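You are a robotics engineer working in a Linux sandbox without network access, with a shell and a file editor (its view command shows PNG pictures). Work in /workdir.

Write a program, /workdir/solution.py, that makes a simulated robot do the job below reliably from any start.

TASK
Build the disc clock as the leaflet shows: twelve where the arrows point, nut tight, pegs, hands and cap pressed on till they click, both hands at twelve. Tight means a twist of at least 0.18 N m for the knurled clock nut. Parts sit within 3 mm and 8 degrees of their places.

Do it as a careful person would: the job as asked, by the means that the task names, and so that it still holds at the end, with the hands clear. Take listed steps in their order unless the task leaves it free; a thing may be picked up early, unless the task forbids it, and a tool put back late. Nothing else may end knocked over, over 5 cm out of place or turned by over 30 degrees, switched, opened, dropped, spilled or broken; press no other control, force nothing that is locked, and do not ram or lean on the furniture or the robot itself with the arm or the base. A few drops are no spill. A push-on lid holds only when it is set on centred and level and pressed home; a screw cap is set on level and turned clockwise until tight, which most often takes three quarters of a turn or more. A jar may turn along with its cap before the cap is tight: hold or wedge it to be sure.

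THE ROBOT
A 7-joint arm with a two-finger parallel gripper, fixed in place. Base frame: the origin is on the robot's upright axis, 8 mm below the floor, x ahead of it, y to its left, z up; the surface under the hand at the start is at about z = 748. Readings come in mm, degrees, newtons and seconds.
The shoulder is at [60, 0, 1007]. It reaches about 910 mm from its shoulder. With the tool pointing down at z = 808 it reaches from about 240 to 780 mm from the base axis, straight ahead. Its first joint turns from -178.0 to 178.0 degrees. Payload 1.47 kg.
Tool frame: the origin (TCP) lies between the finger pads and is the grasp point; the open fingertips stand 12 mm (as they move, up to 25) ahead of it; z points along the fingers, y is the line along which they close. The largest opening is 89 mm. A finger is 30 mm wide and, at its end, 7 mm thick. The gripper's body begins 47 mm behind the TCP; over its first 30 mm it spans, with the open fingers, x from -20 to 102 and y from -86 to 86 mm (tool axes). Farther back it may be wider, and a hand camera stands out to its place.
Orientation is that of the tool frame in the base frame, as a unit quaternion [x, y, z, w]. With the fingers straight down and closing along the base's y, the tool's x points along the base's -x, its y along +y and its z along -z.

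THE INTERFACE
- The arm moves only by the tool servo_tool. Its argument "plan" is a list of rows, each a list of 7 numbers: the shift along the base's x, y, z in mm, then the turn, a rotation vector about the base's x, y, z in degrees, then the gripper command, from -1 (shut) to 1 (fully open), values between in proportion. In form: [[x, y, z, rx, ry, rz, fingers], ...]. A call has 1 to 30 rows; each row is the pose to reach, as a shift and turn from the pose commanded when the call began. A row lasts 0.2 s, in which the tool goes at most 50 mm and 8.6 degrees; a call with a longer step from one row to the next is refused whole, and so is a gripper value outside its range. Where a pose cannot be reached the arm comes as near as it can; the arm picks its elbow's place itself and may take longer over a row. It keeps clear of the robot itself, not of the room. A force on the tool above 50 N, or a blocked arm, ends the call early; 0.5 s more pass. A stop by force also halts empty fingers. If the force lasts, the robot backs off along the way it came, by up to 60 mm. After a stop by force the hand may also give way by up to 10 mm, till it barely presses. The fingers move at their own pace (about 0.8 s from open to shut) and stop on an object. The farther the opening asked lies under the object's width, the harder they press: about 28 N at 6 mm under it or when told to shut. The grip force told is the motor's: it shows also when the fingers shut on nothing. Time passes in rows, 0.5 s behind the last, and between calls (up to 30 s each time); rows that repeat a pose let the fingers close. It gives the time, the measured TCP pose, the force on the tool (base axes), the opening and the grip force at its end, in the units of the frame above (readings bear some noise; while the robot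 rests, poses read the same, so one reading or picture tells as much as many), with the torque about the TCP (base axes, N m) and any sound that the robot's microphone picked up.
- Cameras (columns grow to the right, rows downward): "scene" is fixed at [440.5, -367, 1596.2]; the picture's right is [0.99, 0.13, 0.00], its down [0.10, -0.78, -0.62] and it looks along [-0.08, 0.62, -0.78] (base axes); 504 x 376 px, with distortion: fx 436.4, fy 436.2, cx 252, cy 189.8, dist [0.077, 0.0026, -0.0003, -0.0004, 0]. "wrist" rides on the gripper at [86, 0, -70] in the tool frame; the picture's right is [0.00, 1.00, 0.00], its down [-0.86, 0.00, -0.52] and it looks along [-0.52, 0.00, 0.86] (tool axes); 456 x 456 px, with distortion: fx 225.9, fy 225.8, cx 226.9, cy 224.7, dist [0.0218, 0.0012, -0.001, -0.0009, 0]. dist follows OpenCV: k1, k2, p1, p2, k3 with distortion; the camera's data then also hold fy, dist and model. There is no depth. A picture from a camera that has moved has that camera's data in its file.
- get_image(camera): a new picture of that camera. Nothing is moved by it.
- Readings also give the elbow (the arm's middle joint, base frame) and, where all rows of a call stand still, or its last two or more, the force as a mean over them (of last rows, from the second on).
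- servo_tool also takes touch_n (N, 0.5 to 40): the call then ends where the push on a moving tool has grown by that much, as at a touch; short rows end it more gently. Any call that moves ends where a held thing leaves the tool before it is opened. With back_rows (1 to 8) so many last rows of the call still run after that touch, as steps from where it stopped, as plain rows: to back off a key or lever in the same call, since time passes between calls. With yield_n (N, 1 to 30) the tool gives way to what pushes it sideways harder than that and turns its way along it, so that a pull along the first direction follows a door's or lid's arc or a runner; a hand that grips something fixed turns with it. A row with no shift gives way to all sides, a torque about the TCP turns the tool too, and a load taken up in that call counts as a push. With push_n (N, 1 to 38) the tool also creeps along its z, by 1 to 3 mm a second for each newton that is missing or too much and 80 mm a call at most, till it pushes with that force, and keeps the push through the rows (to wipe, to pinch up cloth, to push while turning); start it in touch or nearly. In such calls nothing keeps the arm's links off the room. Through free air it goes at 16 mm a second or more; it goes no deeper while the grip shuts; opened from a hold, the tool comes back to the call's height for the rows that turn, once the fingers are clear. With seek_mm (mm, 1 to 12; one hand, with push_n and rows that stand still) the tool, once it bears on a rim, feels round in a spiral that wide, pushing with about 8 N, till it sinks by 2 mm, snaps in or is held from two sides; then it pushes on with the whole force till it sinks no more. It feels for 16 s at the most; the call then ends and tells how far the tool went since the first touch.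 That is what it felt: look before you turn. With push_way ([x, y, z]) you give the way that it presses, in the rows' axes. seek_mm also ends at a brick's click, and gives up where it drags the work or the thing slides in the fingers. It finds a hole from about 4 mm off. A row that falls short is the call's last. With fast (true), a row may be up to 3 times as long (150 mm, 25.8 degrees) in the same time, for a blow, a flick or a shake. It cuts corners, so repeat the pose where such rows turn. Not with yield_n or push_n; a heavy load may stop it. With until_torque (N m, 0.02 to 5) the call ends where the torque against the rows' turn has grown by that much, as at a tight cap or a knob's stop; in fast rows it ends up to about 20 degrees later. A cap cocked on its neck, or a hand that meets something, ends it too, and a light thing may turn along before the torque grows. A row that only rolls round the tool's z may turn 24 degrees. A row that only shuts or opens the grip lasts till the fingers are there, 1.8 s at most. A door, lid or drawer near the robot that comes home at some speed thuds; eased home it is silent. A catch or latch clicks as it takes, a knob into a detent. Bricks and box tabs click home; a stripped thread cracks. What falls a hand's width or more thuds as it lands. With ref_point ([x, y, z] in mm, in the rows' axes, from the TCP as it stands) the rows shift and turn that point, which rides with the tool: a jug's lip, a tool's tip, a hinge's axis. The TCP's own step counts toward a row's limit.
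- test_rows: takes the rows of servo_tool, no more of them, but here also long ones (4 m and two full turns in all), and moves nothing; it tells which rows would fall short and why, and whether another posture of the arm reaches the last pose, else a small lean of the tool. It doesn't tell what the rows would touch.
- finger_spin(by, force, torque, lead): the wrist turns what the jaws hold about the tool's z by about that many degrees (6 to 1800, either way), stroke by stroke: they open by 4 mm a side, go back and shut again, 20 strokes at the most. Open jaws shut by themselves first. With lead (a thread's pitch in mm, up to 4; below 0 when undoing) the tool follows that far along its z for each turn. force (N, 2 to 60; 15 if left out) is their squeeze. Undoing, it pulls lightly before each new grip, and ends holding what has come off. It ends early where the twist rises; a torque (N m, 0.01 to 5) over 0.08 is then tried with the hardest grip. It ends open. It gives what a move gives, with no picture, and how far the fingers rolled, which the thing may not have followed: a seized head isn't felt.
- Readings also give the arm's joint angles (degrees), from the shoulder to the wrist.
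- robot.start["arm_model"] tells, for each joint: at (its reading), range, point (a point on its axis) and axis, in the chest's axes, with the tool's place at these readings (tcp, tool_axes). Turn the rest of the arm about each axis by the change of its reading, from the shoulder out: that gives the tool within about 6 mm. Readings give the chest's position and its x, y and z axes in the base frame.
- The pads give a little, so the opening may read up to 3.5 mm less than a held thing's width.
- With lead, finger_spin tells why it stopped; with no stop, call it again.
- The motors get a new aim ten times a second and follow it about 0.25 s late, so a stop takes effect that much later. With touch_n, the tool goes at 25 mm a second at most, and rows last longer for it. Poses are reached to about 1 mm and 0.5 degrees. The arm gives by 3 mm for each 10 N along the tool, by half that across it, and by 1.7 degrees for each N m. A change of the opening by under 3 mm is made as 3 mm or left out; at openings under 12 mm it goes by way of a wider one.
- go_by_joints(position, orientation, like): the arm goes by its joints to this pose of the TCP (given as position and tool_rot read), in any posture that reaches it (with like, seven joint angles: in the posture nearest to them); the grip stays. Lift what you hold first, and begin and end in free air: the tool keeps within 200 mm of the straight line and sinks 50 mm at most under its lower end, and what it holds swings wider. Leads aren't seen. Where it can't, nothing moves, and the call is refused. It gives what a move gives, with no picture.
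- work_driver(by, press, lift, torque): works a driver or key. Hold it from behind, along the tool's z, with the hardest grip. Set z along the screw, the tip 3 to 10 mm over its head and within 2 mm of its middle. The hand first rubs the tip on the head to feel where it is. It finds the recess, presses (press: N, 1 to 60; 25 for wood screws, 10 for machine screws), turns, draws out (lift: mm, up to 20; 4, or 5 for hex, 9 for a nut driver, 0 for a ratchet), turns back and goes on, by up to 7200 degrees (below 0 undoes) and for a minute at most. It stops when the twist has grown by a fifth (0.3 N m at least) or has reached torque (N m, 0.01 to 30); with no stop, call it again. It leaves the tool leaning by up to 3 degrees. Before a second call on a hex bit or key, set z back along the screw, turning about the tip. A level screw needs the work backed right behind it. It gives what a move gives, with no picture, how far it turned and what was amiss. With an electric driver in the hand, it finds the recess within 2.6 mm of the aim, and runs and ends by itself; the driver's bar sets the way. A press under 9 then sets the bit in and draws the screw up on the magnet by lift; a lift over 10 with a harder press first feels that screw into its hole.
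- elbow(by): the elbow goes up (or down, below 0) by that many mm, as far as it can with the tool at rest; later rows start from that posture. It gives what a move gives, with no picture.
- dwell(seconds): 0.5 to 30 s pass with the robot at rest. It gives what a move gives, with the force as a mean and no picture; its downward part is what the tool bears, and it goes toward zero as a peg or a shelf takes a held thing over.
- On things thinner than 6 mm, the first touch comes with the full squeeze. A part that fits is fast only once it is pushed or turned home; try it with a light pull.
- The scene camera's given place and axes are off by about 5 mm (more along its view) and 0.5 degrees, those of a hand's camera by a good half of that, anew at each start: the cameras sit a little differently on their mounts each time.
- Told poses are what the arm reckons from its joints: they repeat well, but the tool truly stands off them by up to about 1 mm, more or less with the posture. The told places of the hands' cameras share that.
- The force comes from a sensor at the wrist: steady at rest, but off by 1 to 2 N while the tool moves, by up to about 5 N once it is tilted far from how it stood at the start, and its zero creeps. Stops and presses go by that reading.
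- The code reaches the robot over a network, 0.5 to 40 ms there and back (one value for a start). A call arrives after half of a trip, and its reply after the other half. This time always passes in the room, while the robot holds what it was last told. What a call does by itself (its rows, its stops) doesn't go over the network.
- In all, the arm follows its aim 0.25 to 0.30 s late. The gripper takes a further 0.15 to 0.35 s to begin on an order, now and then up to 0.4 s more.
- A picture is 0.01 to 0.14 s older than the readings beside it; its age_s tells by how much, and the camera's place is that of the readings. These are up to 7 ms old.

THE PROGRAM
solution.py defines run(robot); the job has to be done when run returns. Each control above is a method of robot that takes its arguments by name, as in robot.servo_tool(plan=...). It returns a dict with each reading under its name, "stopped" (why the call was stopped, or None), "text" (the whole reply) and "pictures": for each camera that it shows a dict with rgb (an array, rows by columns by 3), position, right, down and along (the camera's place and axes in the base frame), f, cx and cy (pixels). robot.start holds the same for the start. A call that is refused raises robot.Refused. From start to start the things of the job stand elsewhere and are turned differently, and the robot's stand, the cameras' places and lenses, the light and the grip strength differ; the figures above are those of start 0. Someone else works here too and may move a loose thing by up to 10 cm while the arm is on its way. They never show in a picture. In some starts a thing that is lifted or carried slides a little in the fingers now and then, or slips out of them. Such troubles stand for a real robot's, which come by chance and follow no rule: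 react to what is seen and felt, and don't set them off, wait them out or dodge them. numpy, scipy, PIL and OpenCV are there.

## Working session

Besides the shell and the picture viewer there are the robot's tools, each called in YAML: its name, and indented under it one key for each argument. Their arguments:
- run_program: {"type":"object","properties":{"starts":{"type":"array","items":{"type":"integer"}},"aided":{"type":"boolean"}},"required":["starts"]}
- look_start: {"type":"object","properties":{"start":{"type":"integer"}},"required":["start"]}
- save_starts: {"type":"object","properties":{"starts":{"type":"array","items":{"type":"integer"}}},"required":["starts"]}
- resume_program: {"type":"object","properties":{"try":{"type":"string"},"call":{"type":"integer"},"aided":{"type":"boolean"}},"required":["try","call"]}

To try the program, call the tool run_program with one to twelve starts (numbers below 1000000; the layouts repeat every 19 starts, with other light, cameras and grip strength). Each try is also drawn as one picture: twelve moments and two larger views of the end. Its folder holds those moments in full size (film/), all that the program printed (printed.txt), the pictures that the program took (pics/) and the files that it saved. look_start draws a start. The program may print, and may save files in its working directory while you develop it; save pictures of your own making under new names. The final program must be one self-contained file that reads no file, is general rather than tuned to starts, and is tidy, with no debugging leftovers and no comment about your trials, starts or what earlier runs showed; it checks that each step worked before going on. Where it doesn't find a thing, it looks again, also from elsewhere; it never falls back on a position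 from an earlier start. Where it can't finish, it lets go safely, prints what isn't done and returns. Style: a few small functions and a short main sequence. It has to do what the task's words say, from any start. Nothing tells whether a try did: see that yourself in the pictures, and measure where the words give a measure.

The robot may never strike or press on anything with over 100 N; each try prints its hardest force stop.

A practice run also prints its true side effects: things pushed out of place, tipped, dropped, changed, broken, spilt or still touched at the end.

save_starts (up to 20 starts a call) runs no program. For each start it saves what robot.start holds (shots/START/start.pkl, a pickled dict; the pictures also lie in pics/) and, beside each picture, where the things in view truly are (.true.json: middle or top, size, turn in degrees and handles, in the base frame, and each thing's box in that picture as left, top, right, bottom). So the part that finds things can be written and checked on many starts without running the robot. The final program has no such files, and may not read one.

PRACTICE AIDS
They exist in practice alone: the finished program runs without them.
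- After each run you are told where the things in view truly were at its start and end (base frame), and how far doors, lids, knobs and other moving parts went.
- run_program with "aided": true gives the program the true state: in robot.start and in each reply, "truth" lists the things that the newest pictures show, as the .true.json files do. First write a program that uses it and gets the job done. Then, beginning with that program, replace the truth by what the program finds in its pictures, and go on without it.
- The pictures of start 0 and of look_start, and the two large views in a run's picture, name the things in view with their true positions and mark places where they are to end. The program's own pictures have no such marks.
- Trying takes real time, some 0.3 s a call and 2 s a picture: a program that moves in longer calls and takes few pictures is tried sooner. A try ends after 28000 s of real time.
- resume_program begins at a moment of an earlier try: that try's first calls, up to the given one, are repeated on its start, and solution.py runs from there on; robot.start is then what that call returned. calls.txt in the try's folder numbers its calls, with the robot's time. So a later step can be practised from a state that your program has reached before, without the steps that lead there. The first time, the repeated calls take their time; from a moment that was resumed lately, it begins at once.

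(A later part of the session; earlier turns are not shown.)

View /workdir/v/scene.png

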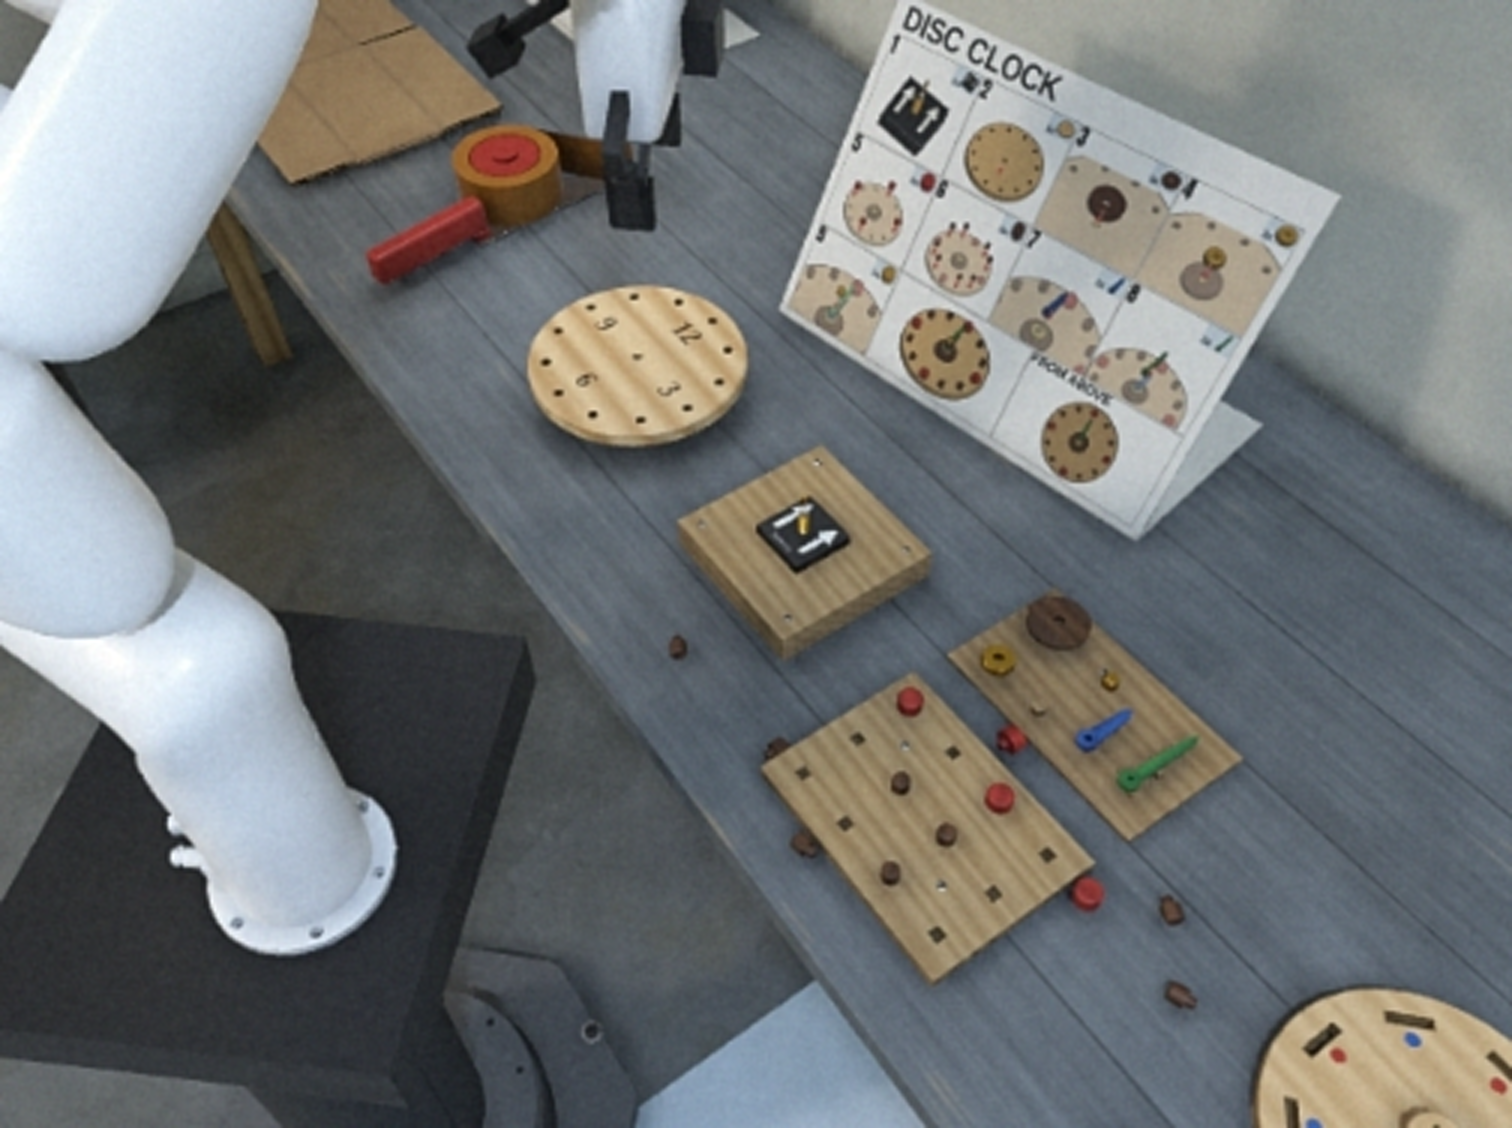

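View /workdir/v/all0.png

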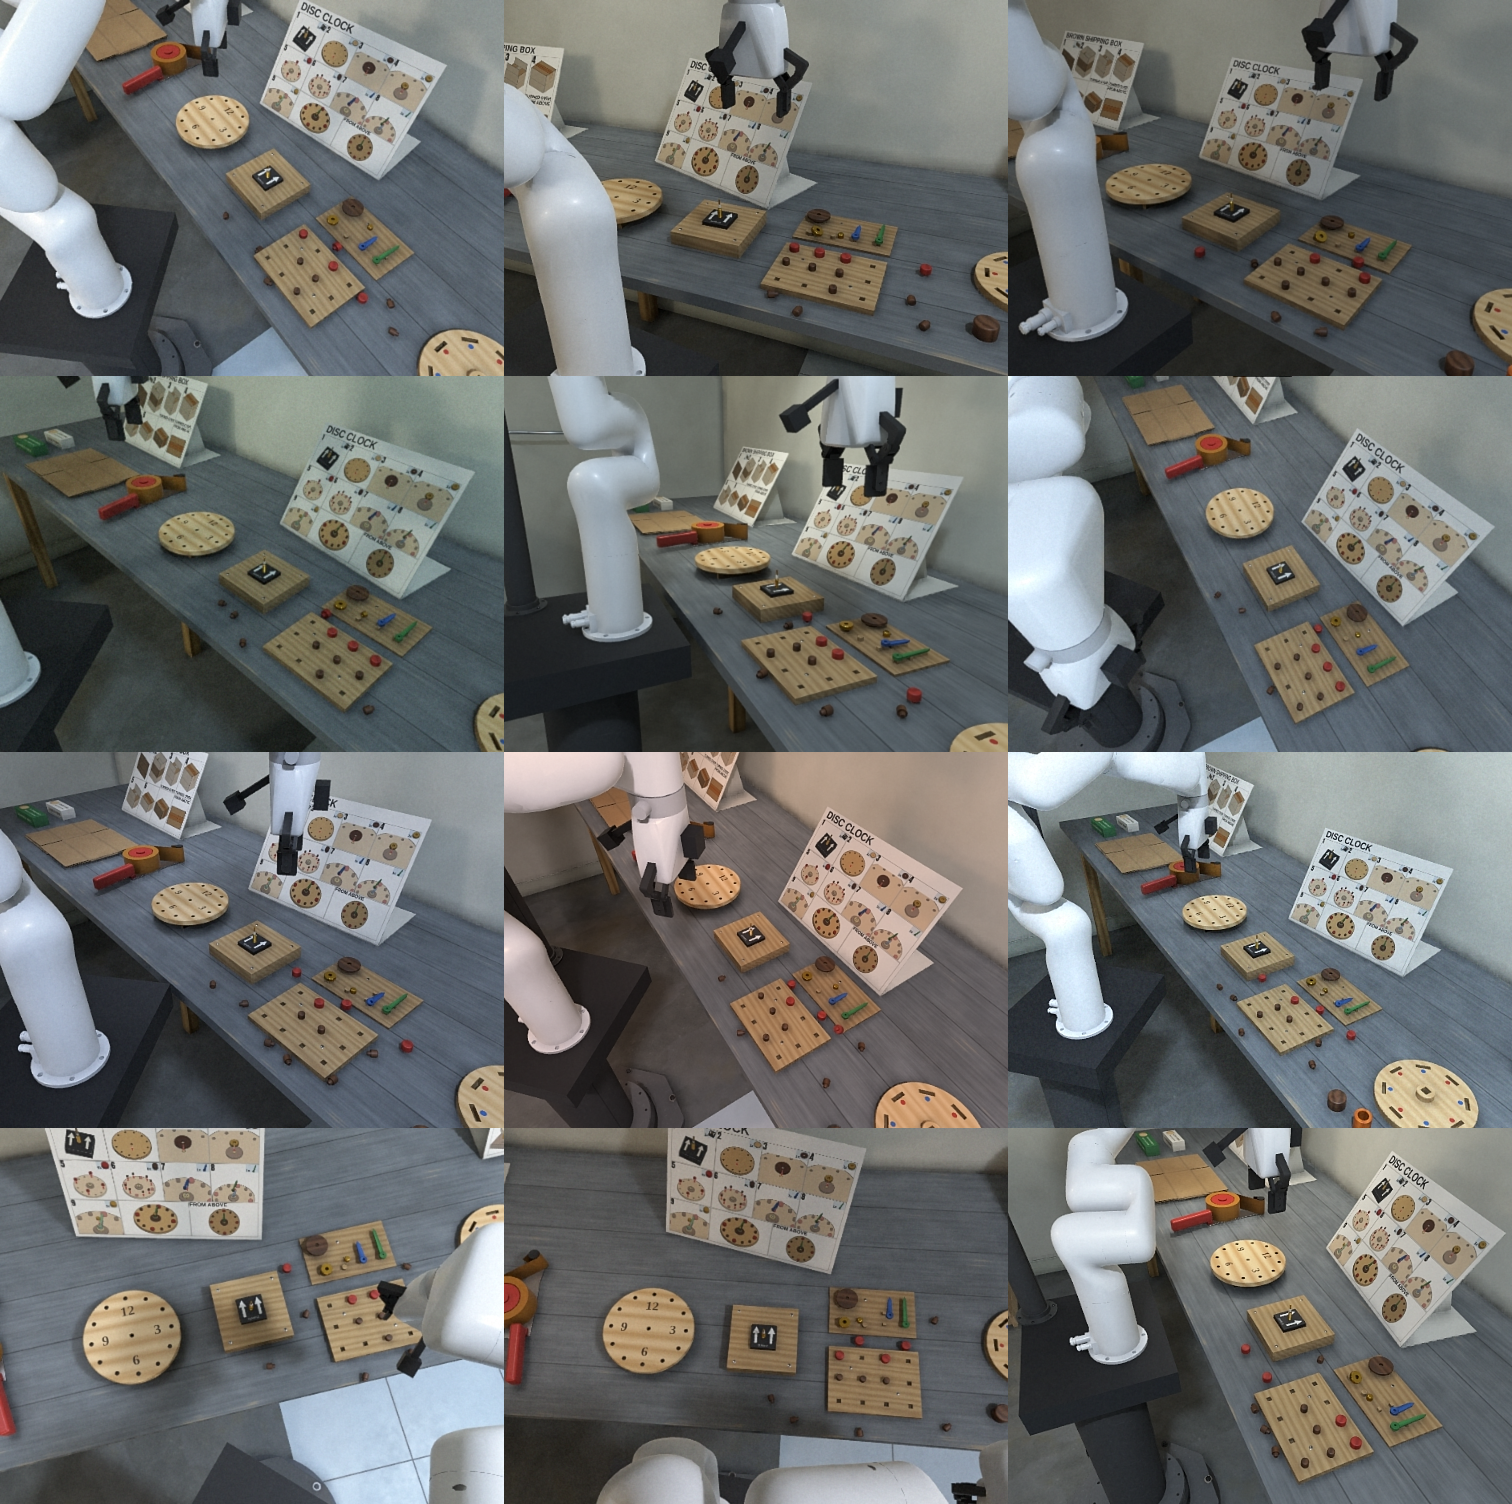

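View /workdir/v/all1.png

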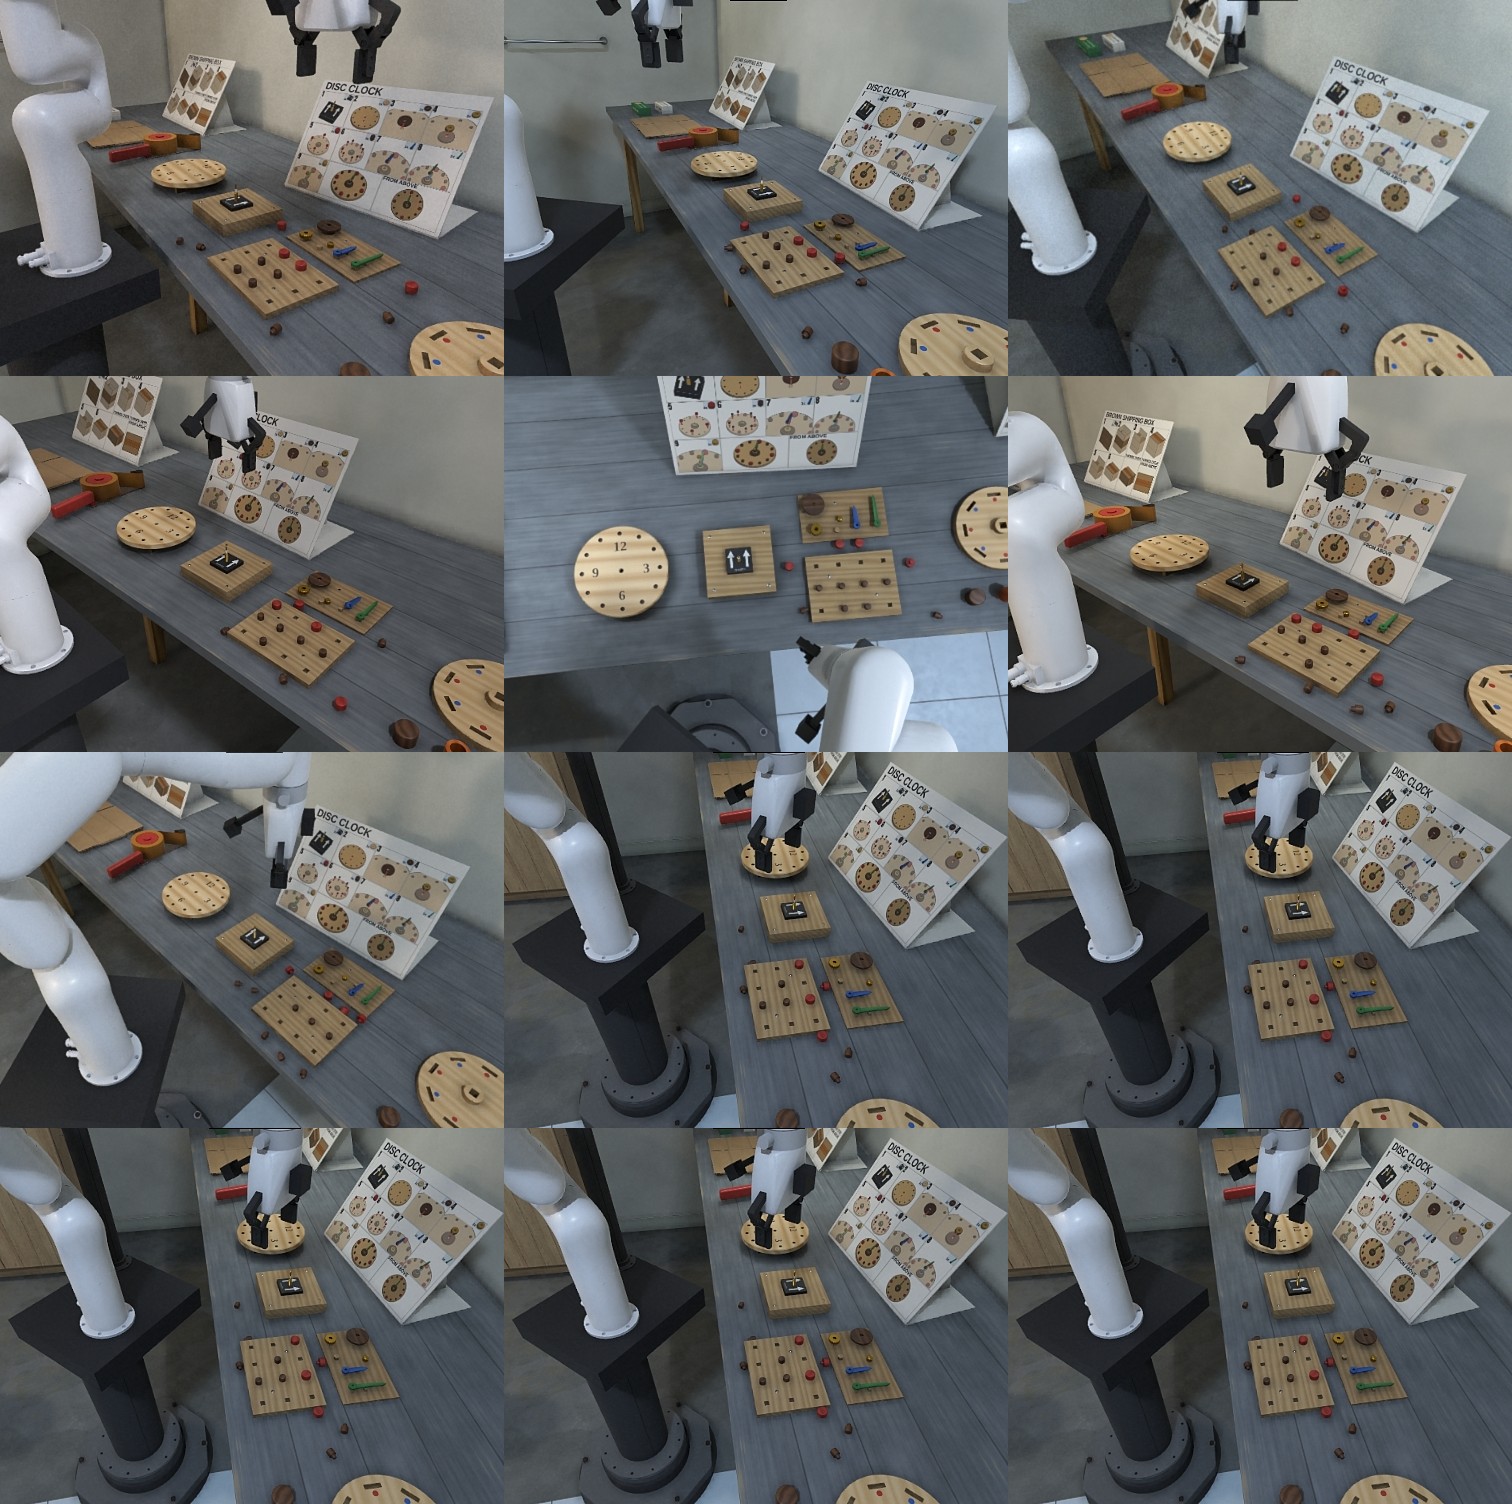

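```bash
cd /workdir; cat > tab.py <<'E'
import json,pickle,numpy as np
for s in range(20):
    d=pickle.load(open(f'shots/{s}/start.pkl','rb'))
    T={}
    for c in ['scene','wrist']:
        for t in json.load(open(f'shots/{s}/pics/000_{c}.true.json'))['things']:
            T[(t['name'],tuple(t.get('centre',t.get('top'))))]=t
    f=[t for t in T.values() if t['name']=='clock face'][0]
    a=np.radians(f['yaw']); R=np.array([[np.cos(a),np.sin(a)],[-np.sin(a),np.cos(a)]])
    loc=lambda p: np.round(R@(np.array(p[:2])-f['centre'][:2]))
    print('==',s,'face',f['centre'],f['yaw'],'tcp',d['position'],d['tool_rot'],'chest',d['chest position'],'shoulder loc',loc([60,0]),'j',d['joint angles'])
    w=d['pictures']['wrist']; print('   wrist',w['f'],w['rgb'].shape,np.round(w['position']-d['position']),w['along'], 'scene f',d['pictures']['scene']['f'])
    print('   ','; '.join(f"{t['name'].replace('small ','').replace('large ','').replace(' peg','')} {loc(t['centre']).astype(int).tolist()} z{t['centre'][2]:.0f} y{(t['yaw']-f['yaw']+180)%360-180:.0f} t{t['tilt']}" for t in T.values() if t is not f))
E
python3 tab.py
```

```text
== 0 face [201.0, 506.0, 781.0] -47.0 tcp [251.3, 397.2, 1062.6] [0.0, 1.0, 0.0, 0.0] chest [0.1, -0.0, 1006.9] shoulder loc [ 274. -448.] j [63.2, -7.5, 1.0, 109.5, 0.2, 78.1, -115.9]
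   wrist 225.9 (456, 456, 3) [-86.  -1.  70.] [ 0.5171  0.     -0.8559] scene f 436.4
    brown centre disc [435, 118] z765 y0 t0; brown [274, -135] z755 y-132 t90; brown [471, -156] z755 y-75 t90; brown [525, -123] z763 y0 t0; brown [696, -19] z755 y21 t90; brown [395, -126] z755 y-178 t90; brown [474, -73] z763 y0 t0; brown [525, -73] z763 y0 t0; brown [650, 20] z755 y154 t90; red [425, -23] z763 y0 t0; red [490, 19] z758 y-1 t90; red [524, -23] z763 y0 t0; red [611, -20] z757 y-129 t0; knurled clock nut [435, 56] z766 y0 t0; short blue hour hand [526, 81] z766 y0 t0
== 1 face [439.0, 311.0, 776.0] -83.0 tcp [384.3, -73.9, 1061.1] [0.001, 1.0, 0.001, 0.0] chest [0.1, 0.0, 1007.1] shoulder loc [ 262. -414.] j [-33.6, -30.0, 15.9, 128.1, 8.0, 81.0, 159.1]
   wrist 225.9 (456, 456, 3) [-86.  -1.  70.] [ 5.156e-01 -2.000e-04 -8.568e-01] scene f 498.0
    brown centre disc [436, 115] z760 y-8 t0; brown [429, -165] z750 y-59 t90; brown [482, -190] z750 y1 t90; brown [524, -129] z758 y0 t0; brown [676, -151] z750 y62 t90; brown [425, -78] z758 y0 t0; brown [475, -78] z758 y0 t0; brown [524, -78] z758 y0 t0; brown [649, -95] z750 y103 t90; red [425, -28] z758 y0 t0; red [475, -28] z758 y0 t0; red [525, -29] z758 y0 t0; red [665, -4] z752 y-32 t0; knurled clock nut [450, 52] z759 y-2 t28; short blue hour hand [527, 75] z761 y0 t0
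== 2 face [407.0, 263.0, 770.0] -88.0 tcp [376.9, -268.6, 1091.8] [0.0, 1.0, 0.0, 0.0] chest [0.2, 0.1, 1006.9] shoulder loc [ 251. -356.] j [-35.4, -12.1, -4.3, 109.2, -0.9, 82.9, 140.5]
   wrist 225.9 (456, 456, 3) [-86.  -0.  70.] [ 5.164e-01 -1.000e-04 -8.563e-01] scene f 475.1
    brown centre disc [434, 120] z754 y0 t0; brown [387, -92] z744 y-136 t90; brown [476, -122] z752 y0 t0; brown [501, -186] z744 y-141 t90; brown [576, -173] z744 y-65 t90; brown [426, -72] z752 y0 t0; brown [476, -72] z752 y0 t0; brown [526, -71] z752 y0 t0; brown [576, -71] z752 y0 t0; red [283, -128] z747 y128 t0; red [476, -22] z752 y0 t0; red [542, 25] z747 y141 t0; red [576, -21] z752 y0 t0; knurled clock nut [444, 54] z754 y-1 t38; short blue hour hand [525, 83] z755 y0 t0
== 3 face [295.0, 503.0, 765.0] -39.0 tcp [211.2, 360.8, 1086.7] [0.0, 1.0, 0.0, 0.0] chest [-0.1, -0.1, 1006.8] shoulder loc [ 134. -539.] j [66.7, -16.8, 0.5, 114.5, 0.2, 82.3, -112.9]
   wrist 225.9 (456, 456, 3) [-86.  -0.  70.] [ 5.175e-01  5.000e-04 -8.556e-01] scene f 430.7
    brown centre disc [436, 113] z749 y0 t0; brown [245, -122] z739 y-56 t90; brown [366, -172] z739 y-123 t90; brown [524, -129] z747 y0 t0; brown [623, -121] z739 y67 t90; brown [292, -130] z739 y-85 t90; brown [474, -79] z747 y0 t0; brown [525, -79] z747 y0 t0; brown [575, -80] z747 y0 t0; red [427, 11] z742 y-3 t90; red [475, -29] z747 y0 t0; red [524, -30] z747 y0 t0; red [575, -30] z747 y0 t0; knurled clock nut [435, 50] z750 y0 t0; short blue hour hand [528, 85] z750 y-6 t0
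== 4 face [394.0, 253.0, 763.0] -89.0 tcp [348.0, -317.6, 1040.0] [0.001, 1.0, 0.0, 0.001] chest [0.1, 0.1, 1007.1] shoulder loc [ 247. -338.] j [-47.2, -9.8, -0.6, 115.5, 0.0, 74.3, 132.3]
   wrist 225.9 (456, 456, 3) [-86.  -0.  70.] [ 5.182e-01 -5.000e-04 -8.552e-01] scene f 457.7
    brown centre disc [439, 116] z748 y-1 t0; brown [253, -138] z738 y-39 t90; brown [474, -128] z745 y0 t0; brown [511, -163] z738 y-151 t90; brown [634, -124] z738 y-87 t90; brown [375, -40] z738 y-80 t90; brown [474, -78] z745 y0 t0; brown [524, -78] z745 y0 t0; brown [678, -30] z738 y-36 t90; red [363, 12] z740 y-163 t0; red [475, -28] z745 y0 t0; red [525, -28] z745 y0 t0; red [658, 10] z740 y113 t0; knurled clock nut [440, 49] z749 y10 t0; short blue hour hand [530, 90] z748 y-11 t0
== 5 face [239.0, 538.0, 777.0] -40.0 tcp [374.7, -115.1, 1068.8] [0.0, 1.0, 0.0, 0.0] chest [-0.2, 0.1, 1006.9] shoulder loc [ 209. -527.] j [-84.5, -44.7, 43.3, 124.7, 28.8, 91.0, 129.8]
   wrist 225.9 (456, 456, 3) [-86.  -1.  70.] [ 0.5162  0.0017 -0.8565] scene f 403.5
    brown centre disc [436, 119] z762 y2 t0; brown [231, -169] z752 y-128 t90; brown [476, -122] z760 y0 t0; brown [514, -158] z752 y-160 t90; brown [576, -121] z760 y0 t0; brown [301, -130] z752 y77 t90; brown [475, -73] z760 y0 t0; brown [525, -72] z760 y0 t0; brown [575, -72] z760 y0 t0; red [430, 11] z754 y-159 t0; red [474, -22] z760 y0 t0; red [525, -22] z760 y0 t0; red [574, -22] z760 y0 t0; knurled clock nut [434, 58] z763 y-3 t0; short blue hour hand [527, 85] z762 y-3 t0
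== 6 face [121.0, 515.0, 765.0] -39.0 tcp [403.3, 227.1, 1046.1] [0.0, 1.0, 0.0, 0.0] chest [-0.2, -0.1, 1007.1] shoulder loc [ 277. -439.] j [49.0, -13.6, -13.8, 117.8, -3.3, 75.4, -143.6]
   wrist 225.9 (456, 456, 3) [-86.  -1.  70.] [ 0.5176  0.0027 -0.8556] scene f 451.4
    brown centre disc [434, 119] z749 y0 t0; brown [369, -128] z739 y-46 t90; brown [480, -161] z739 y-55 t90; brown [529, -162] z739 y-120 t90; brown [607, -138] z739 y-3 t90; brown [279, -138] z739 y140 t90; brown [475, -73] z747 y0 t0; brown [525, -73] z747 y0 t0; brown [615, -41] z739 y-134 t90; red [373, 18] z742 y149 t0; red [475, -24] z747 y0 t0; red [509, 18] z742 y7 t0; red [646, 15] z742 y36 t0; knurled clock nut [435, 56] z750 y0 t0; short blue hour hand [536, 78] z745 y-3 t38
== 7 face [217.0, 533.0, 778.0] -43.0 tcp [348.2, 107.9, 1116.0] [0.001, 1.0, -0.001, 0.001] chest [0.1, -0.1, 1006.9] shoulder loc [ 249. -497.] j [67.0, -39.4, -29.5, 120.8, -18.4, 94.4, -138.1]
   wrist 225.9 (456, 456, 3) [-86.  -0.  70.] [ 5.198e-01 -6.000e-04 -8.543e-01] scene f 393.7
    brown centre disc [427, 117] z762 y2 t0; brown [322, -126] z752 y32 t90; brown [481, -164] z752 y-16 t90; brown [525, -126] z760 y0 t0; brown [670, -75] z752 y-54 t90; brown [425, -75] z760 y0 t0; brown [475, -75] z760 y0 t0; brown [526, -76] z760 y0 t0; brown [647, 41] z752 y-41 t90; red [433, 8] z754 y-47 t0; red [475, -26] z760 y0 t0; red [542, 15] z754 y-97 t0; red [590, 25] z758 y-107 t144; knurled clock nut [436, 53] z763 y0 t0; short blue hour hand [526, 78] z763 y0 t0
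== 8 face [202.0, 519.0, 779.0] -44.0 tcp [212.3, 381.0, 1007.8] [-0.001, 1.0, 0.0, 0.001] chest [0.2, 0.2, 1007.1] shoulder loc [ 258. -472.] j [64.2, -12.8, 3.7, 123.7, 0.8, 69.0, -112.5]
   wrist 225.9 (456, 456, 3) [-86.  -1.  70.] [ 0.5187  0.0029 -0.8549] scene f 498.0
    brown centre disc [434, 119] z763 y0 t0; brown [379, -140] z753 y-66 t90; brown [475, -123] z761 y0 t0; brown [497, -185] z753 y-101 t90; brown [659, -105] z753 y-22 t90; brown [319, -149] z753 y-179 t90; brown [475, -73] z761 y0 t0; brown [525, -73] z761 y0 t0; brown [612, -53] z753 y137 t90; red [349, -39] z755 y-136 t0; red [475, -22] z761 y0 t0; red [530, 13] z755 y28 t0; red [634, 20] z755 y-134 t0; knurled clock nut [434, 56] z764 y0 t0; short blue hour hand [535, 83] z759 y-2 t38
== 9 face [248.0, 496.0, 771.0] -46.0 tcp [461.4, 30.7, 1025.3] [-0.001, 1.0, -0.001, -0.001] chest [-0.0, -0.2, 1007.2] shoulder loc [ 226. -480.] j [47.7, -18.9, -37.9, 122.1, -12.0, 73.5, -165.2]
   wrist 225.9 (456, 456, 3) [-86.  -0.  70.] [ 5.146e-01 -2.000e-04 -8.575e-01] scene f 498.0
    brown centre disc [436, 113] z756 y0 t0; brown [267, -127] z746 y-94 t90; brown [453, -196] z746 y-43 t90; brown [524, -129] z753 y0 t0; brown [560, -171] z746 y-132 t90; brown [371, -33] z746 y59 t90; brown [475, -79] z753 y0 t0; brown [524, -79] z753 y0 t0; brown [618, 21] z746 y133 t90; red [357, 79] z748 y-77 t0; red [474, -28] z753 y0 t0; red [525, -29] z753 y0 t0; red [575, -30] z753 y0 t0; knurled clock nut [441, 52] z757 y29 t0; short blue hour hand [527, 75] z756 y0 t0
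== 10 face [438.0, 202.0, 778.0] -85.0 tcp [172.8, -436.8, 1014.6] [0.0, 1.0, -0.001, 0.0] chest [-0.2, 0.1, 1007.1] shoulder loc [ 168. -394.] j [-75.6, -5.1, 0.1, 114.8, 0.0, 70.3, 104.5]
   wrist 225.9 (456, 456, 3) [-86.  -0.  70.] [ 0.5162 -0.0013 -0.8564] scene f 488.0
    brown centre disc [441, 112] z763 y-5 t0; brown [280, -133] z753 y-125 t90; brown [331, -174] z753 y-67 t90; brown [468, -190] z753 y95 t90; brown [648, -165] z753 y41 t90; brown [425, -77] z761 y0 t0; brown [475, -78] z761 y0 t0; brown [525, -78] z761 y0 t0; brown [641, 75] z753 y62 t90; red [425, -28] z761 y0 t0; red [469, 11] z755 y45 t0; red [525, -28] z761 y0 t0; red [571, 6] z755 y-24 t0; knurled clock nut [435, 51] z764 y0 t0; short blue hour hand [541, 99] z755 y-2 t0
== 11 face [422.0, 160.0, 772.0] -88.0 tcp [377.5, -74.6, 1078.4] [-0.001, 1.0, 0.0, 0.001] chest [0.1, -0.0, 1006.9] shoulder loc [ 147. -367.] j [-103.9, -66.9, 45.8, 121.3, 44.6, 110.0, 116.8]
   wrist 225.9 (456, 456, 3) [-86.  -1.  70.] [ 5.182e-01  6.000e-04 -8.553e-01] scene f 438.6
    brown centre disc [439, 122] z757 y3 t0; brown [431, -158] z747 y-94 t90; brown [484, -158] z747 y-51 t90; brown [532, -160] z747 y-98 t90; brown [575, -125] z754 y0 t0; brown [367, 21] z747 y135 t90; brown [475, -76] z754 y0 t0; brown [525, -75] z754 y0 t0; brown [575, -75] z754 y0 t0; red [281, -118] z749 y54 t0; red [373, -107] z749 y159 t0; red [525, -25] z754 y0 t0; red [575, -25] z754 y0 t0; knurled clock nut [445, 57] z756 y-1 t36; short blue hour hand [539, 102] z749 y3 t0
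== 12 face [431.0, 203.0, 780.0] -97.0 tcp [311.7, -393.1, 1108.6] [0.0, 1.0, -0.001, 0.001] chest [0.0, -0.0, 1007.0] shoulder loc [ 247. -343.] j [-57.2, -1.8, -0.2, 95.8, 0.1, 85.9, 122.6]
   wrist 225.9 (456, 456, 3) [-86.  -0.  70.] [ 5.193e-01 -8.000e-04 -8.546e-01] scene f 442.5
    brown centre disc [430, 123] z764 y5 t0; brown [306, -158] z754 y-142 t90; brown [475, -122] z762 y0 t0; brown [526, -122] z762 y0 t0; brown [631, -148] z754 y-150 t90; brown [353, -134] z754 y26 t90; brown [475, -73] z762 y0 t0; brown [526, -71] z762 y0 t0; brown [694, 11] z754 y160 t90; red [366, 49] z757 y-68 t0; red [475, -22] z762 y0 t0; red [525, -22] z762 y0 t0; red [664, 97] z757 y124 t0; knurled clock nut [436, 59] z765 y0 t0; short blue hour hand [525, 82] z765 y0 t0
== 13 face [342.0, 505.0, 769.0] -52.0 tcp [362.5, 98.7, 1107.9] [-0.001, 1.0, 0.0, 0.0] chest [0.2, -0.1, 1007.0] shoulder loc [ 224. -533.] j [72.2, -40.6, -34.8, 120.6, -21.9, 94.3, -137.4]
   wrist 225.9 (456, 456, 3) [-86.  -1.  70.] [ 0.5173  0.0018 -0.8558] scene f 402.2
    brown centre disc [434, 120] z754 y0 t0; brown [424, -155] z744 y157 t90; brown [508, -160] z744 y-113 t90; brown [526, -121] z752 y0 t0; brown [697, -140] z744 y-134 t90; brown [425, -72] z752 y0 t0; brown [475, -72] z752 y0 t0; brown [526, -71] z752 y0 t0; brown [630, 14] z744 y-97 t90; red [359, -91] z746 y174 t0; red [475, -21] z752 y0 t0; red [525, -21] z752 y0 t0; red [556, 23] z746 y-166 t0; knurled clock nut [435, 58] z755 y0 t0; short blue hour hand [538, 104] z746 y3 t0
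== 14 face [244.0, 445.0, 765.0] -50.0 tcp [382.7, 372.6, 1068.1] [0.0, 1.0, 0.0, 0.0] chest [-0.1, 0.1, 1007.1] shoulder loc [ 223. -427.] j [48.6, 2.7, 0.5, 97.2, 0.0, 80.2, -130.9]
   wrist 225.9 (456, 456, 3) [-86.  -0.  70.] [ 5.157e-01  1.000e-04 -8.568e-01] scene f 403.1
    brown centre disc [433, 115] z749 y6 t0; brown [347, -102] z739 y170 t90; brown [502, -167] z739 y-125 t90; brown [524, -127] z747 y0 t0; brown [696, -42] z739 y-64 t90; brown [392, -54] z742 y113 t180; brown [475, -77] z747 y0 t0; brown [524, -77] z747 y0 t0; brown [610, -105] z739 y152 t90; red [354, 103] z742 y177 t0; red [474, -27] z747 y0 t0; red [524, -27] z747 y0 t0; red [631, 13] z742 y82 t180; knurled clock nut [436, 52] z750 y0 t0; short blue hour hand [538, 76] z745 y-6 t38
== 15 face [456.0, 174.0, 782.0] -87.0 tcp [476.1, -97.1, 1033.1] [0.0, 1.0, 0.0, 0.0] chest [0.1, -0.0, 1007.2] shoulder loc [ 153. -405.] j [-49.1, -12.0, 32.7, 116.7, 6.7, 73.6, 161.1]
   wrist 225.9 (456, 456, 3) [-86.  -1.  70.] [ 0.5164  0.     -0.8563] scene f 457.7
    brown centre disc [439, 106] z766 y-3 t0; brown [393, -146] z756 y178 t90; brown [474, -127] z764 y0 t0; brown [554, -166] z756 y-141 t90; brown [636, 30] z756 y114 t90; brown [425, -77] z764 y0 t0; brown [475, -78] z764 y0 t0; brown [525, -78] z764 y0 t0; brown [575, -78] z764 y0 t0; red [425, -27] z764 y0 t0; red [455, 10] z758 y-115 t0; red [525, -28] z764 y0 t0; red [658, -148] z758 y10 t0; knurled clock nut [435, 51] z767 y0 t0; short blue hour hand [536, 94] z762 y-9 t54
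== 16 face [343.0, 450.0, 766.0] -46.0 tcp [436.2, -12.9, 1002.3] [0.0, 1.0, 0.0, 0.0] chest [0.1, 0.1, 1006.9] shoulder loc [ 127. -516.] j [77.8, -49.8, -58.8, 127.3, -41.0, 85.6, -145.3]
   wrist 225.9 (456, 456, 3) [-86.  -0.  70.] [ 5.174e-01 -2.000e-04 -8.557e-01] scene f 483.9
    brown centre disc [435, 115] z751 y0 t0; brown [388, -121] z741 y-62 t90; brown [474, -127] z749 y0 t0; brown [525, -127] z749 y0 t0; brown [675, -161] z741 y-104 t90; brown [425, -77] z749 y0 t0; brown [474, -77] z749 y0 t0; brown [525, -77] z749 y0 t0; brown [574, -78] z749 y0 t0; red [365, -20] z743 y-79 t0; red [483, 19] z743 y-145 t0; red [527, 17] z743 y-143 t0; red [634, -38] z743 y-168 t180; knurled clock nut [434, 56] z752 y-13 t0; short blue hour hand [526, 77] z751 y0 t0
== 17 face [458.0, 173.0, 776.0] -91.0 tcp [291.5, -343.7, 1088.3] [0.0, 1.0, 0.0, 0.0] chest [-0.1, -0.1, 1007.0] shoulder loc [ 180. -395.] j [-56.6, -12.3, 0.5, 110.1, 0.1, 82.3, 123.8]
   wrist 225.9 (456, 456, 3) [-86.  -1.  70.] [ 5.172e-01  2.000e-04 -8.559e-01] scene f 441.0
    brown centre disc [437, 111] z760 y-3 t0; brown [417, -185] z750 y-66 t90; brown [552, -163] z750 y159 t90; brown [525, -125] z758 y0 t0; brown [637, -155] z750 y-147 t90; brown [425, -75] z758 y0 t0; brown [475, -75] z758 y0 t0; brown [525, -75] z758 y0 t0; brown [672, -119] z750 y-83 t90; red [424, -25] z758 y0 t0; red [475, -25] z758 y0 t0; red [537, 9] z753 y165 t0; red [629, -76] z753 y79 t0; knurled clock nut [435, 55] z761 y0 t0; short blue hour hand [537, 85] z756 y-1 t39
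== 18 face [138.0, 526.0, 766.0] -42.0 tcp [387.4, 270.3, 1059.5] [-0.001, 1.0, 0.001, -0.001] chest [0.1, -0.1, 1007.0] shoulder loc [ 294. -443.] j [40.4, -10.7, -0.9, 113.2, 0.0, 77.5, -140.5]
   wrist 225.9 (456, 456, 3) [-86.  -1.  70.] [ 0.5168  0.0014 -0.8561] scene f 402.2
    brown centre disc [435, 117] z750 y-2 t0; brown [326, -117] z740 y-45 t90; brown [476, -167] z740 y107 t90; brown [535, -179] z740 y153 t90; brown [594, -173] z740 y-59 t90; brown [369, -101] z740 y40 t90; brown [476, -71] z748 y0 t0; brown [526, -70] z748 y0 t0; brown [576, -70] z748 y0 t0; red [386, 7] z743 y-107 t90; red [501, 17] z742 y-18 t0; red [554, 12] z742 y-6 t43; red [594, 22] z743 y-179 t90; knurled clock nut [435, 58] z751 y0 t0; short blue hour hand [535, 84] z746 y-7 t46
== 19 face [201.0, 506.0, 771.0] -47.0 tcp [421.2, 159.5, 1038.5] [0.001, 1.0, 0.0, 0.0] chest [-0.3, -0.0, 1006.9] shoulder loc [ 274. -448.] j [69.4, -21.7, -38.7, 121.6, -13.8, 76.1, -143.8]
   wrist 225.9 (456, 456, 3) [-86.  -0.  70.] [ 5.157e-01 -8.000e-04 -8.568e-01] scene f 409.4
    brown centre disc [435, 118] z756 y0 t0; brown [274, -135] z746 y-132 t90; brown [471, -156] z746 y-75 t90; brown [525, -123] z754 y0 t0; brown [696, -19] z746 y21 t90; brown [395, -126] z746 y-178 t90; brown [474, -73] z754 y0 t0; brown [525, -73] z754 y0 t0; brown [650, 20] z746 y154 t90; red [425, -23] z754 y0 t0; red [490, 19] z749 y-1 t90; red [524, -23] z754 y0 t0; red [611, -20] z748 y-129 t0; knurled clock nut [435, 56] z757 y0 t0; short blue hour hand [526, 81] z756 y0 t0
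```

```bash
cd /workdir; mkdir -p dev; cat > dev/base.py <<'E'
import numpy as np, cv2, pickle, time
from scipy.spatial.transform import Rotation as Rot
UP=np.array([0,0,1.])
def rz(a): return Rot.from_euler('z',a,degrees=True)
def ry(a): return Rot.from_euler('y',a,degrees=True)
def rx(a): return Rot.from_euler('x',a,degrees=True)
DOWN=Rot.from_quat([0,1,0,0])
def aim(yaw,pitch=0): return rz(yaw)*ry(-pitch)*DOWN
class Arm:
    def __init__(s,robot):
        s.robot=robot; s.r=robot.start; s.p=np.array(s.r['position'],float); s.R=Rot.from_quat(s.r['tool_rot']); s.w=s.r['width']; s.n=0
    def g(s,w): return float(np.clip(w/89*2-1,-1,1))
    def move(s,p=None,R=None,w=None,step=45,turn=8,hold=0,show=False,**kw):
        p=s.p if p is None else np.array(p,float); R=s.R if R is None else R
        if w is not None: s.w=w
        while True:
            d=p-s.p; v=(R*s.R.inv()).as_rotvec(degrees=True)
            n=max(1,int(np.ceil(max(np.linalg.norm(d)/step,np.linalg.norm(v)/turn))))
            m=min(n,30-hold)
            rows=[[*(d*k/n),*(v*k/n),s.g(s.w)] for k in range(1,m+1)]
            rows+= [rows[-1]]*hold
            s.r=s.robot.servo_tool(plan=[[float(x) for x in r] for r in rows],**kw)
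            s.p=s.p+d*m/n; s.R=Rot.from_rotvec(v*m/n,degrees=True)*s.R
            if show or s.r['stopped']: print('>>',np.round(p,1),kw,s.txt())
            if s.r['stopped'] or 'push_n' in kw:
                s.sync(); return s.r
            if m==n: return s.r
    def txt(s): return ' | '.join(l for l in s.r['text'].split('\n') if not l.startswith(('chest','elbow','truth')))
    def sync(s): s.p=np.array(s.r['position'],float); s.R=Rot.from_quat(s.r['tool_rot'])
    def snap(s,name='',cam='wrist'):
        r=s.robot.get_image(camera=cam); s.n+=1
        pickle.dump(r,open(f'im_{s.n:03d}_{name}.pkl','wb')); return r
E
cat > dev/e1.py <<'E'
def run(robot):
    a=Arm(robot)
    T=robot.start['truth']
    print(type(T), T if not isinstance(T,list) else T[:1])
    f=[t for t in T if t['name']=='clock face'][0]
    F=rz(f['yaw']); O=np.array([*f['centre'][:2],f['foot_top_z'][0]-25]); Y=f['yaw']+90
    W=lambda x,y,z: O+F.apply([x,y,z])
    t=time.time()
    a.move(W(250,-60,260),aim(Y),show=True); print(a.r.keys(), list(a.r['pictures'].keys()),time.time()-t)
    r=a.snap('over'); print(r.keys(),time.time()-t)
    for x,z in [(170,170),(290,170),(400,170)]:
        a.move(W(x,170,z+40),aim(Y,35),show=True); a.snap('leaf')
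    a.move(W(250,0,200),aim(Y)); 
    a.move(W(250,-20,110),aim(Y)); a.snap('jig')
    a.move(W(250,0,90),aim(Y,30)); a.snap('jig')
    a.move(W(500,-60,150),aim(Y)); a.snap('parts')
    a.move(W(440,70,50),aim(Y)); a.snap('nut')
    a.move(W(530,70,50),aim(Y)); a.snap('hands')
    a.move(W(530,70,60),aim(Y-70,15)); a.snap('hands')
    a.move(W(490,0,50),aim(Y)); a.snap('red')
    a.move(W(650,0,40),aim(Y)); a.snap('brown')
    a.move(W(650,0,150),aim(Y)); 
    a.move(W(0,-40,150),aim(Y)); a.snap('face')
    a.move(W(0,-140,60),aim(Y,40)); a.snap('face'); a.snap('s','scene')
    a.move(W(0,-140,150),aim(Y)); 
    a.move(w=20,hold=4,show=True); a.snap('fingers')
    a.move(w=0,hold=4,show=True); a.snap('fingers')
    print(time.time()-t)
E
cat dev/base.py dev/e1.py > solution.py
```

```text
(no output)
```

run_program:
  starts: [0]
  aided: true

```text
start 0: the program ran to its end; ended at 34 s after 36 calls; force stops 0; side effects: none; picture: runs/003_start0/film.png
truly, at the start (base frame, mm): clock face middle [201.0, 506.0, 781.0], turned -47.0 degrees; brown centre disc middle [584.0, 269.0, 765.0], turned -47.0 degrees; small brown peg middle [289.0, 213.0, 755.0], turned -179.0 degrees; small brown peg middle [408.0, 55.0, 755.0], turned -122.0 degrees; small brown peg middle [469.0, 38.0, 763.0], turned -47.0 degrees; small brown peg middle [662.0, -16.0, 755.0], turned -26.0 degrees; small brown peg middle [378.0, 131.0, 755.0], turned 135.0 degrees; small brown peg middle [471.0, 109.0, 763.0], turned -47.0 degrees; small brown peg middle [506.0, 72.0, 763.0], turned -47.0 degrees; small brown peg middle [659.0, 44.0, 755.0], turned 107.0 degrees; large red peg middle [474.0, 179.0, 763.0], turned -47.0 degrees; large red peg middle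 [549.0, 160.0, 758.0], turned -48.0 degrees; large red peg middle [542.0, 107.0, 763.0], turned -47.0 degrees; large red peg middle [603.0, 45.0, 757.0], turned -176.0 degrees; knurled clock nut middle [538.0, 226.0, 766.0], turned -47.0 degrees; short blue hour hand middle [619.0, 177.0, 766.0], turned -47.0 degrees
truly, at the end (base frame, mm): clock face middle [201.0, 506.0, 781.0], turned -47.0 degrees; brown centre disc middle [584.0, 269.0, 765.0], turned -47.0 degrees; small brown peg middle [289.0, 213.0, 755.0], turned -179.0 degrees; small brown peg middle [408.0, 55.0, 755.0], turned -122.0 degrees; small brown peg middle [469.0, 38.0, 763.0], turned -47.0 degrees; small brown peg middle [662.0, -16.0, 755.0], turned -26.0 degrees; small brown peg middle [378.0, 131.0, 755.0], turned 135.0 degrees; small brown peg middle [471.0, 109.0, 763.0], turned -47.0 degrees; small brown peg middle [506.0, 72.0, 763.0], turned -47.0 degrees; small brown peg middle [659.0, 44.0, 755.0], turned 107.0 degrees; large red peg middle [474.0, 179.0, 763.0], turned -47.0 degrees; large red peg middle [549.0, 160.0, 758.0], turned -48.0 degrees; large red peg middle [542.0, 107.0, 763.0], turned -47.0 degrees; large red peg middle [603.0, 45.0, 757.0], turned -176.0 degrees; knurled clock nut middle [538.0, 226.0, 766.0], turned -47.0 degrees; short blue hour hand middle [619.0, 177.0, 766.0], turned -47.0 degrees
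 'tilt': 0, 'foot_top_z': [773.0, 788.0]}]
>> [ 327.6  282.2 1008. ] {} time: 1.8 | position: [327.3, 281.4, 1008.1] | tool_rot: [-0.367, 0.93, 0.002, 0.0] | wrist_force: [0.2, -0.3, -0.1] | wrist_torque: [0.03, 0.05, 0.01] | width: 88.8 | gripper_force: 0.0 | joint angles: [59.7, -17.6, -11.9, 127.7, -3.6, 69.4, -173.4] | joints allow a turn about the tool's z of: [360.0, 0.0]
dict_keys(['stopped', 'text', 'time', 'position', 'tool_rot', 'wrist_force', 'wrist_torque', 'width', 'gripper_force', 'joint angles', 'elbow', "joints allow a turn about the tool's z of", 'chest position', 'chest axes', 'truth', 'pictures']) [] 0.7700259685516357
dict_keys(['stopped', 'text', 'taken', 'truth', 'pictures']) 1.144864797592163
>> [441.3 497.6 958. ] {} time: 3.5 | position: [441.1, 497.4, 958.4] | tool_rot: [-0.35, 0.887, 0.111, 0.279] | wrist_force: [0.1, 0.6, 1.0] | wrist_torque: [-0.11, 0.05, -0.03] | width: 88.8 | gripper_force: 0.1 | joint angles: [61.2, 12.5, -8.8, 117.8, -13.9, 15.9, -157.6] | joints allow a turn about the tool's z of: [330.0, -20.0]
>> [523.1 409.8 958. ] {} time: 5.4 | position: [521.7, 411.1, 957.8] | tool_rot: [-0.349, 0.887, 0.112, 0.279] | wrist_force: [-0.1, 0.5, 0.6] | wrist_torque: [-0.1, 0.02, -0.03] | width: 88.8 | gripper_force: 0.1 | joint angles: [22.5, 11.4, 19.1, 120.5, -7.8, 13.8, -176.0] | joints allow a turn about the tool's z of: [360.0, -40.0]
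>> [598.1 329.4 958. ] {} time: 6.7 | position: [596.9, 330.0, 958.1] | tool_rot: [-0.35, 0.888, 0.109, 0.279] | wrist_force: [0.1, 0.0, 0.7] | wrist_torque: [-0.06, 0.06, 0.0] | width: 88.8 | gripper_force: 0.0 | joint angles: [-21.5, 21.9, 53.9, 116.0, -24.9, 17.9, -176.5] | joints allow a turn about the tool's z of: [360.0, -20.0]
>> [ 98.6 410.5 898. ] {} time: 32.2 | position: [76.0, 431.0, 899.3] | tool_rot: [-0.361, 0.933, -0.001, -0.001] | wrist_force: [0.0, -0.3, 0.3] | mean force: [0.01, -0.31, 0.06] | wrist_torque: [0.04, 0.0, 0.0] | width: 20.0 | gripper_force: 0.0 | joint angles: [10.6, 80.5, 107.5, 124.6, -72.0, 98.7, -84.3] | joints allow a turn about the tool's z of: [300.0, -90.0]
>> [ 98.6 410.5 898. ] {} time: 34.1 | position: [76.0, 431.0, 899.3] | tool_rot: [-0.361, 0.933, -0.001, -0.001] | wrist_force: [-0.1, -0.3, 0.1] | mean force: [-0.03, -0.33, 0.13] | wrist_torque: [0.04, -0.02, 0.0] | width: 0.0 | gripper_force: 22.1 | joint angles: [10.6, 80.5, 107.5, 124.6, -72.0, 98.7, -84.3] | joints allow a turn about the tool's z of: [300.0, -90.0]
23.917346477508545
```

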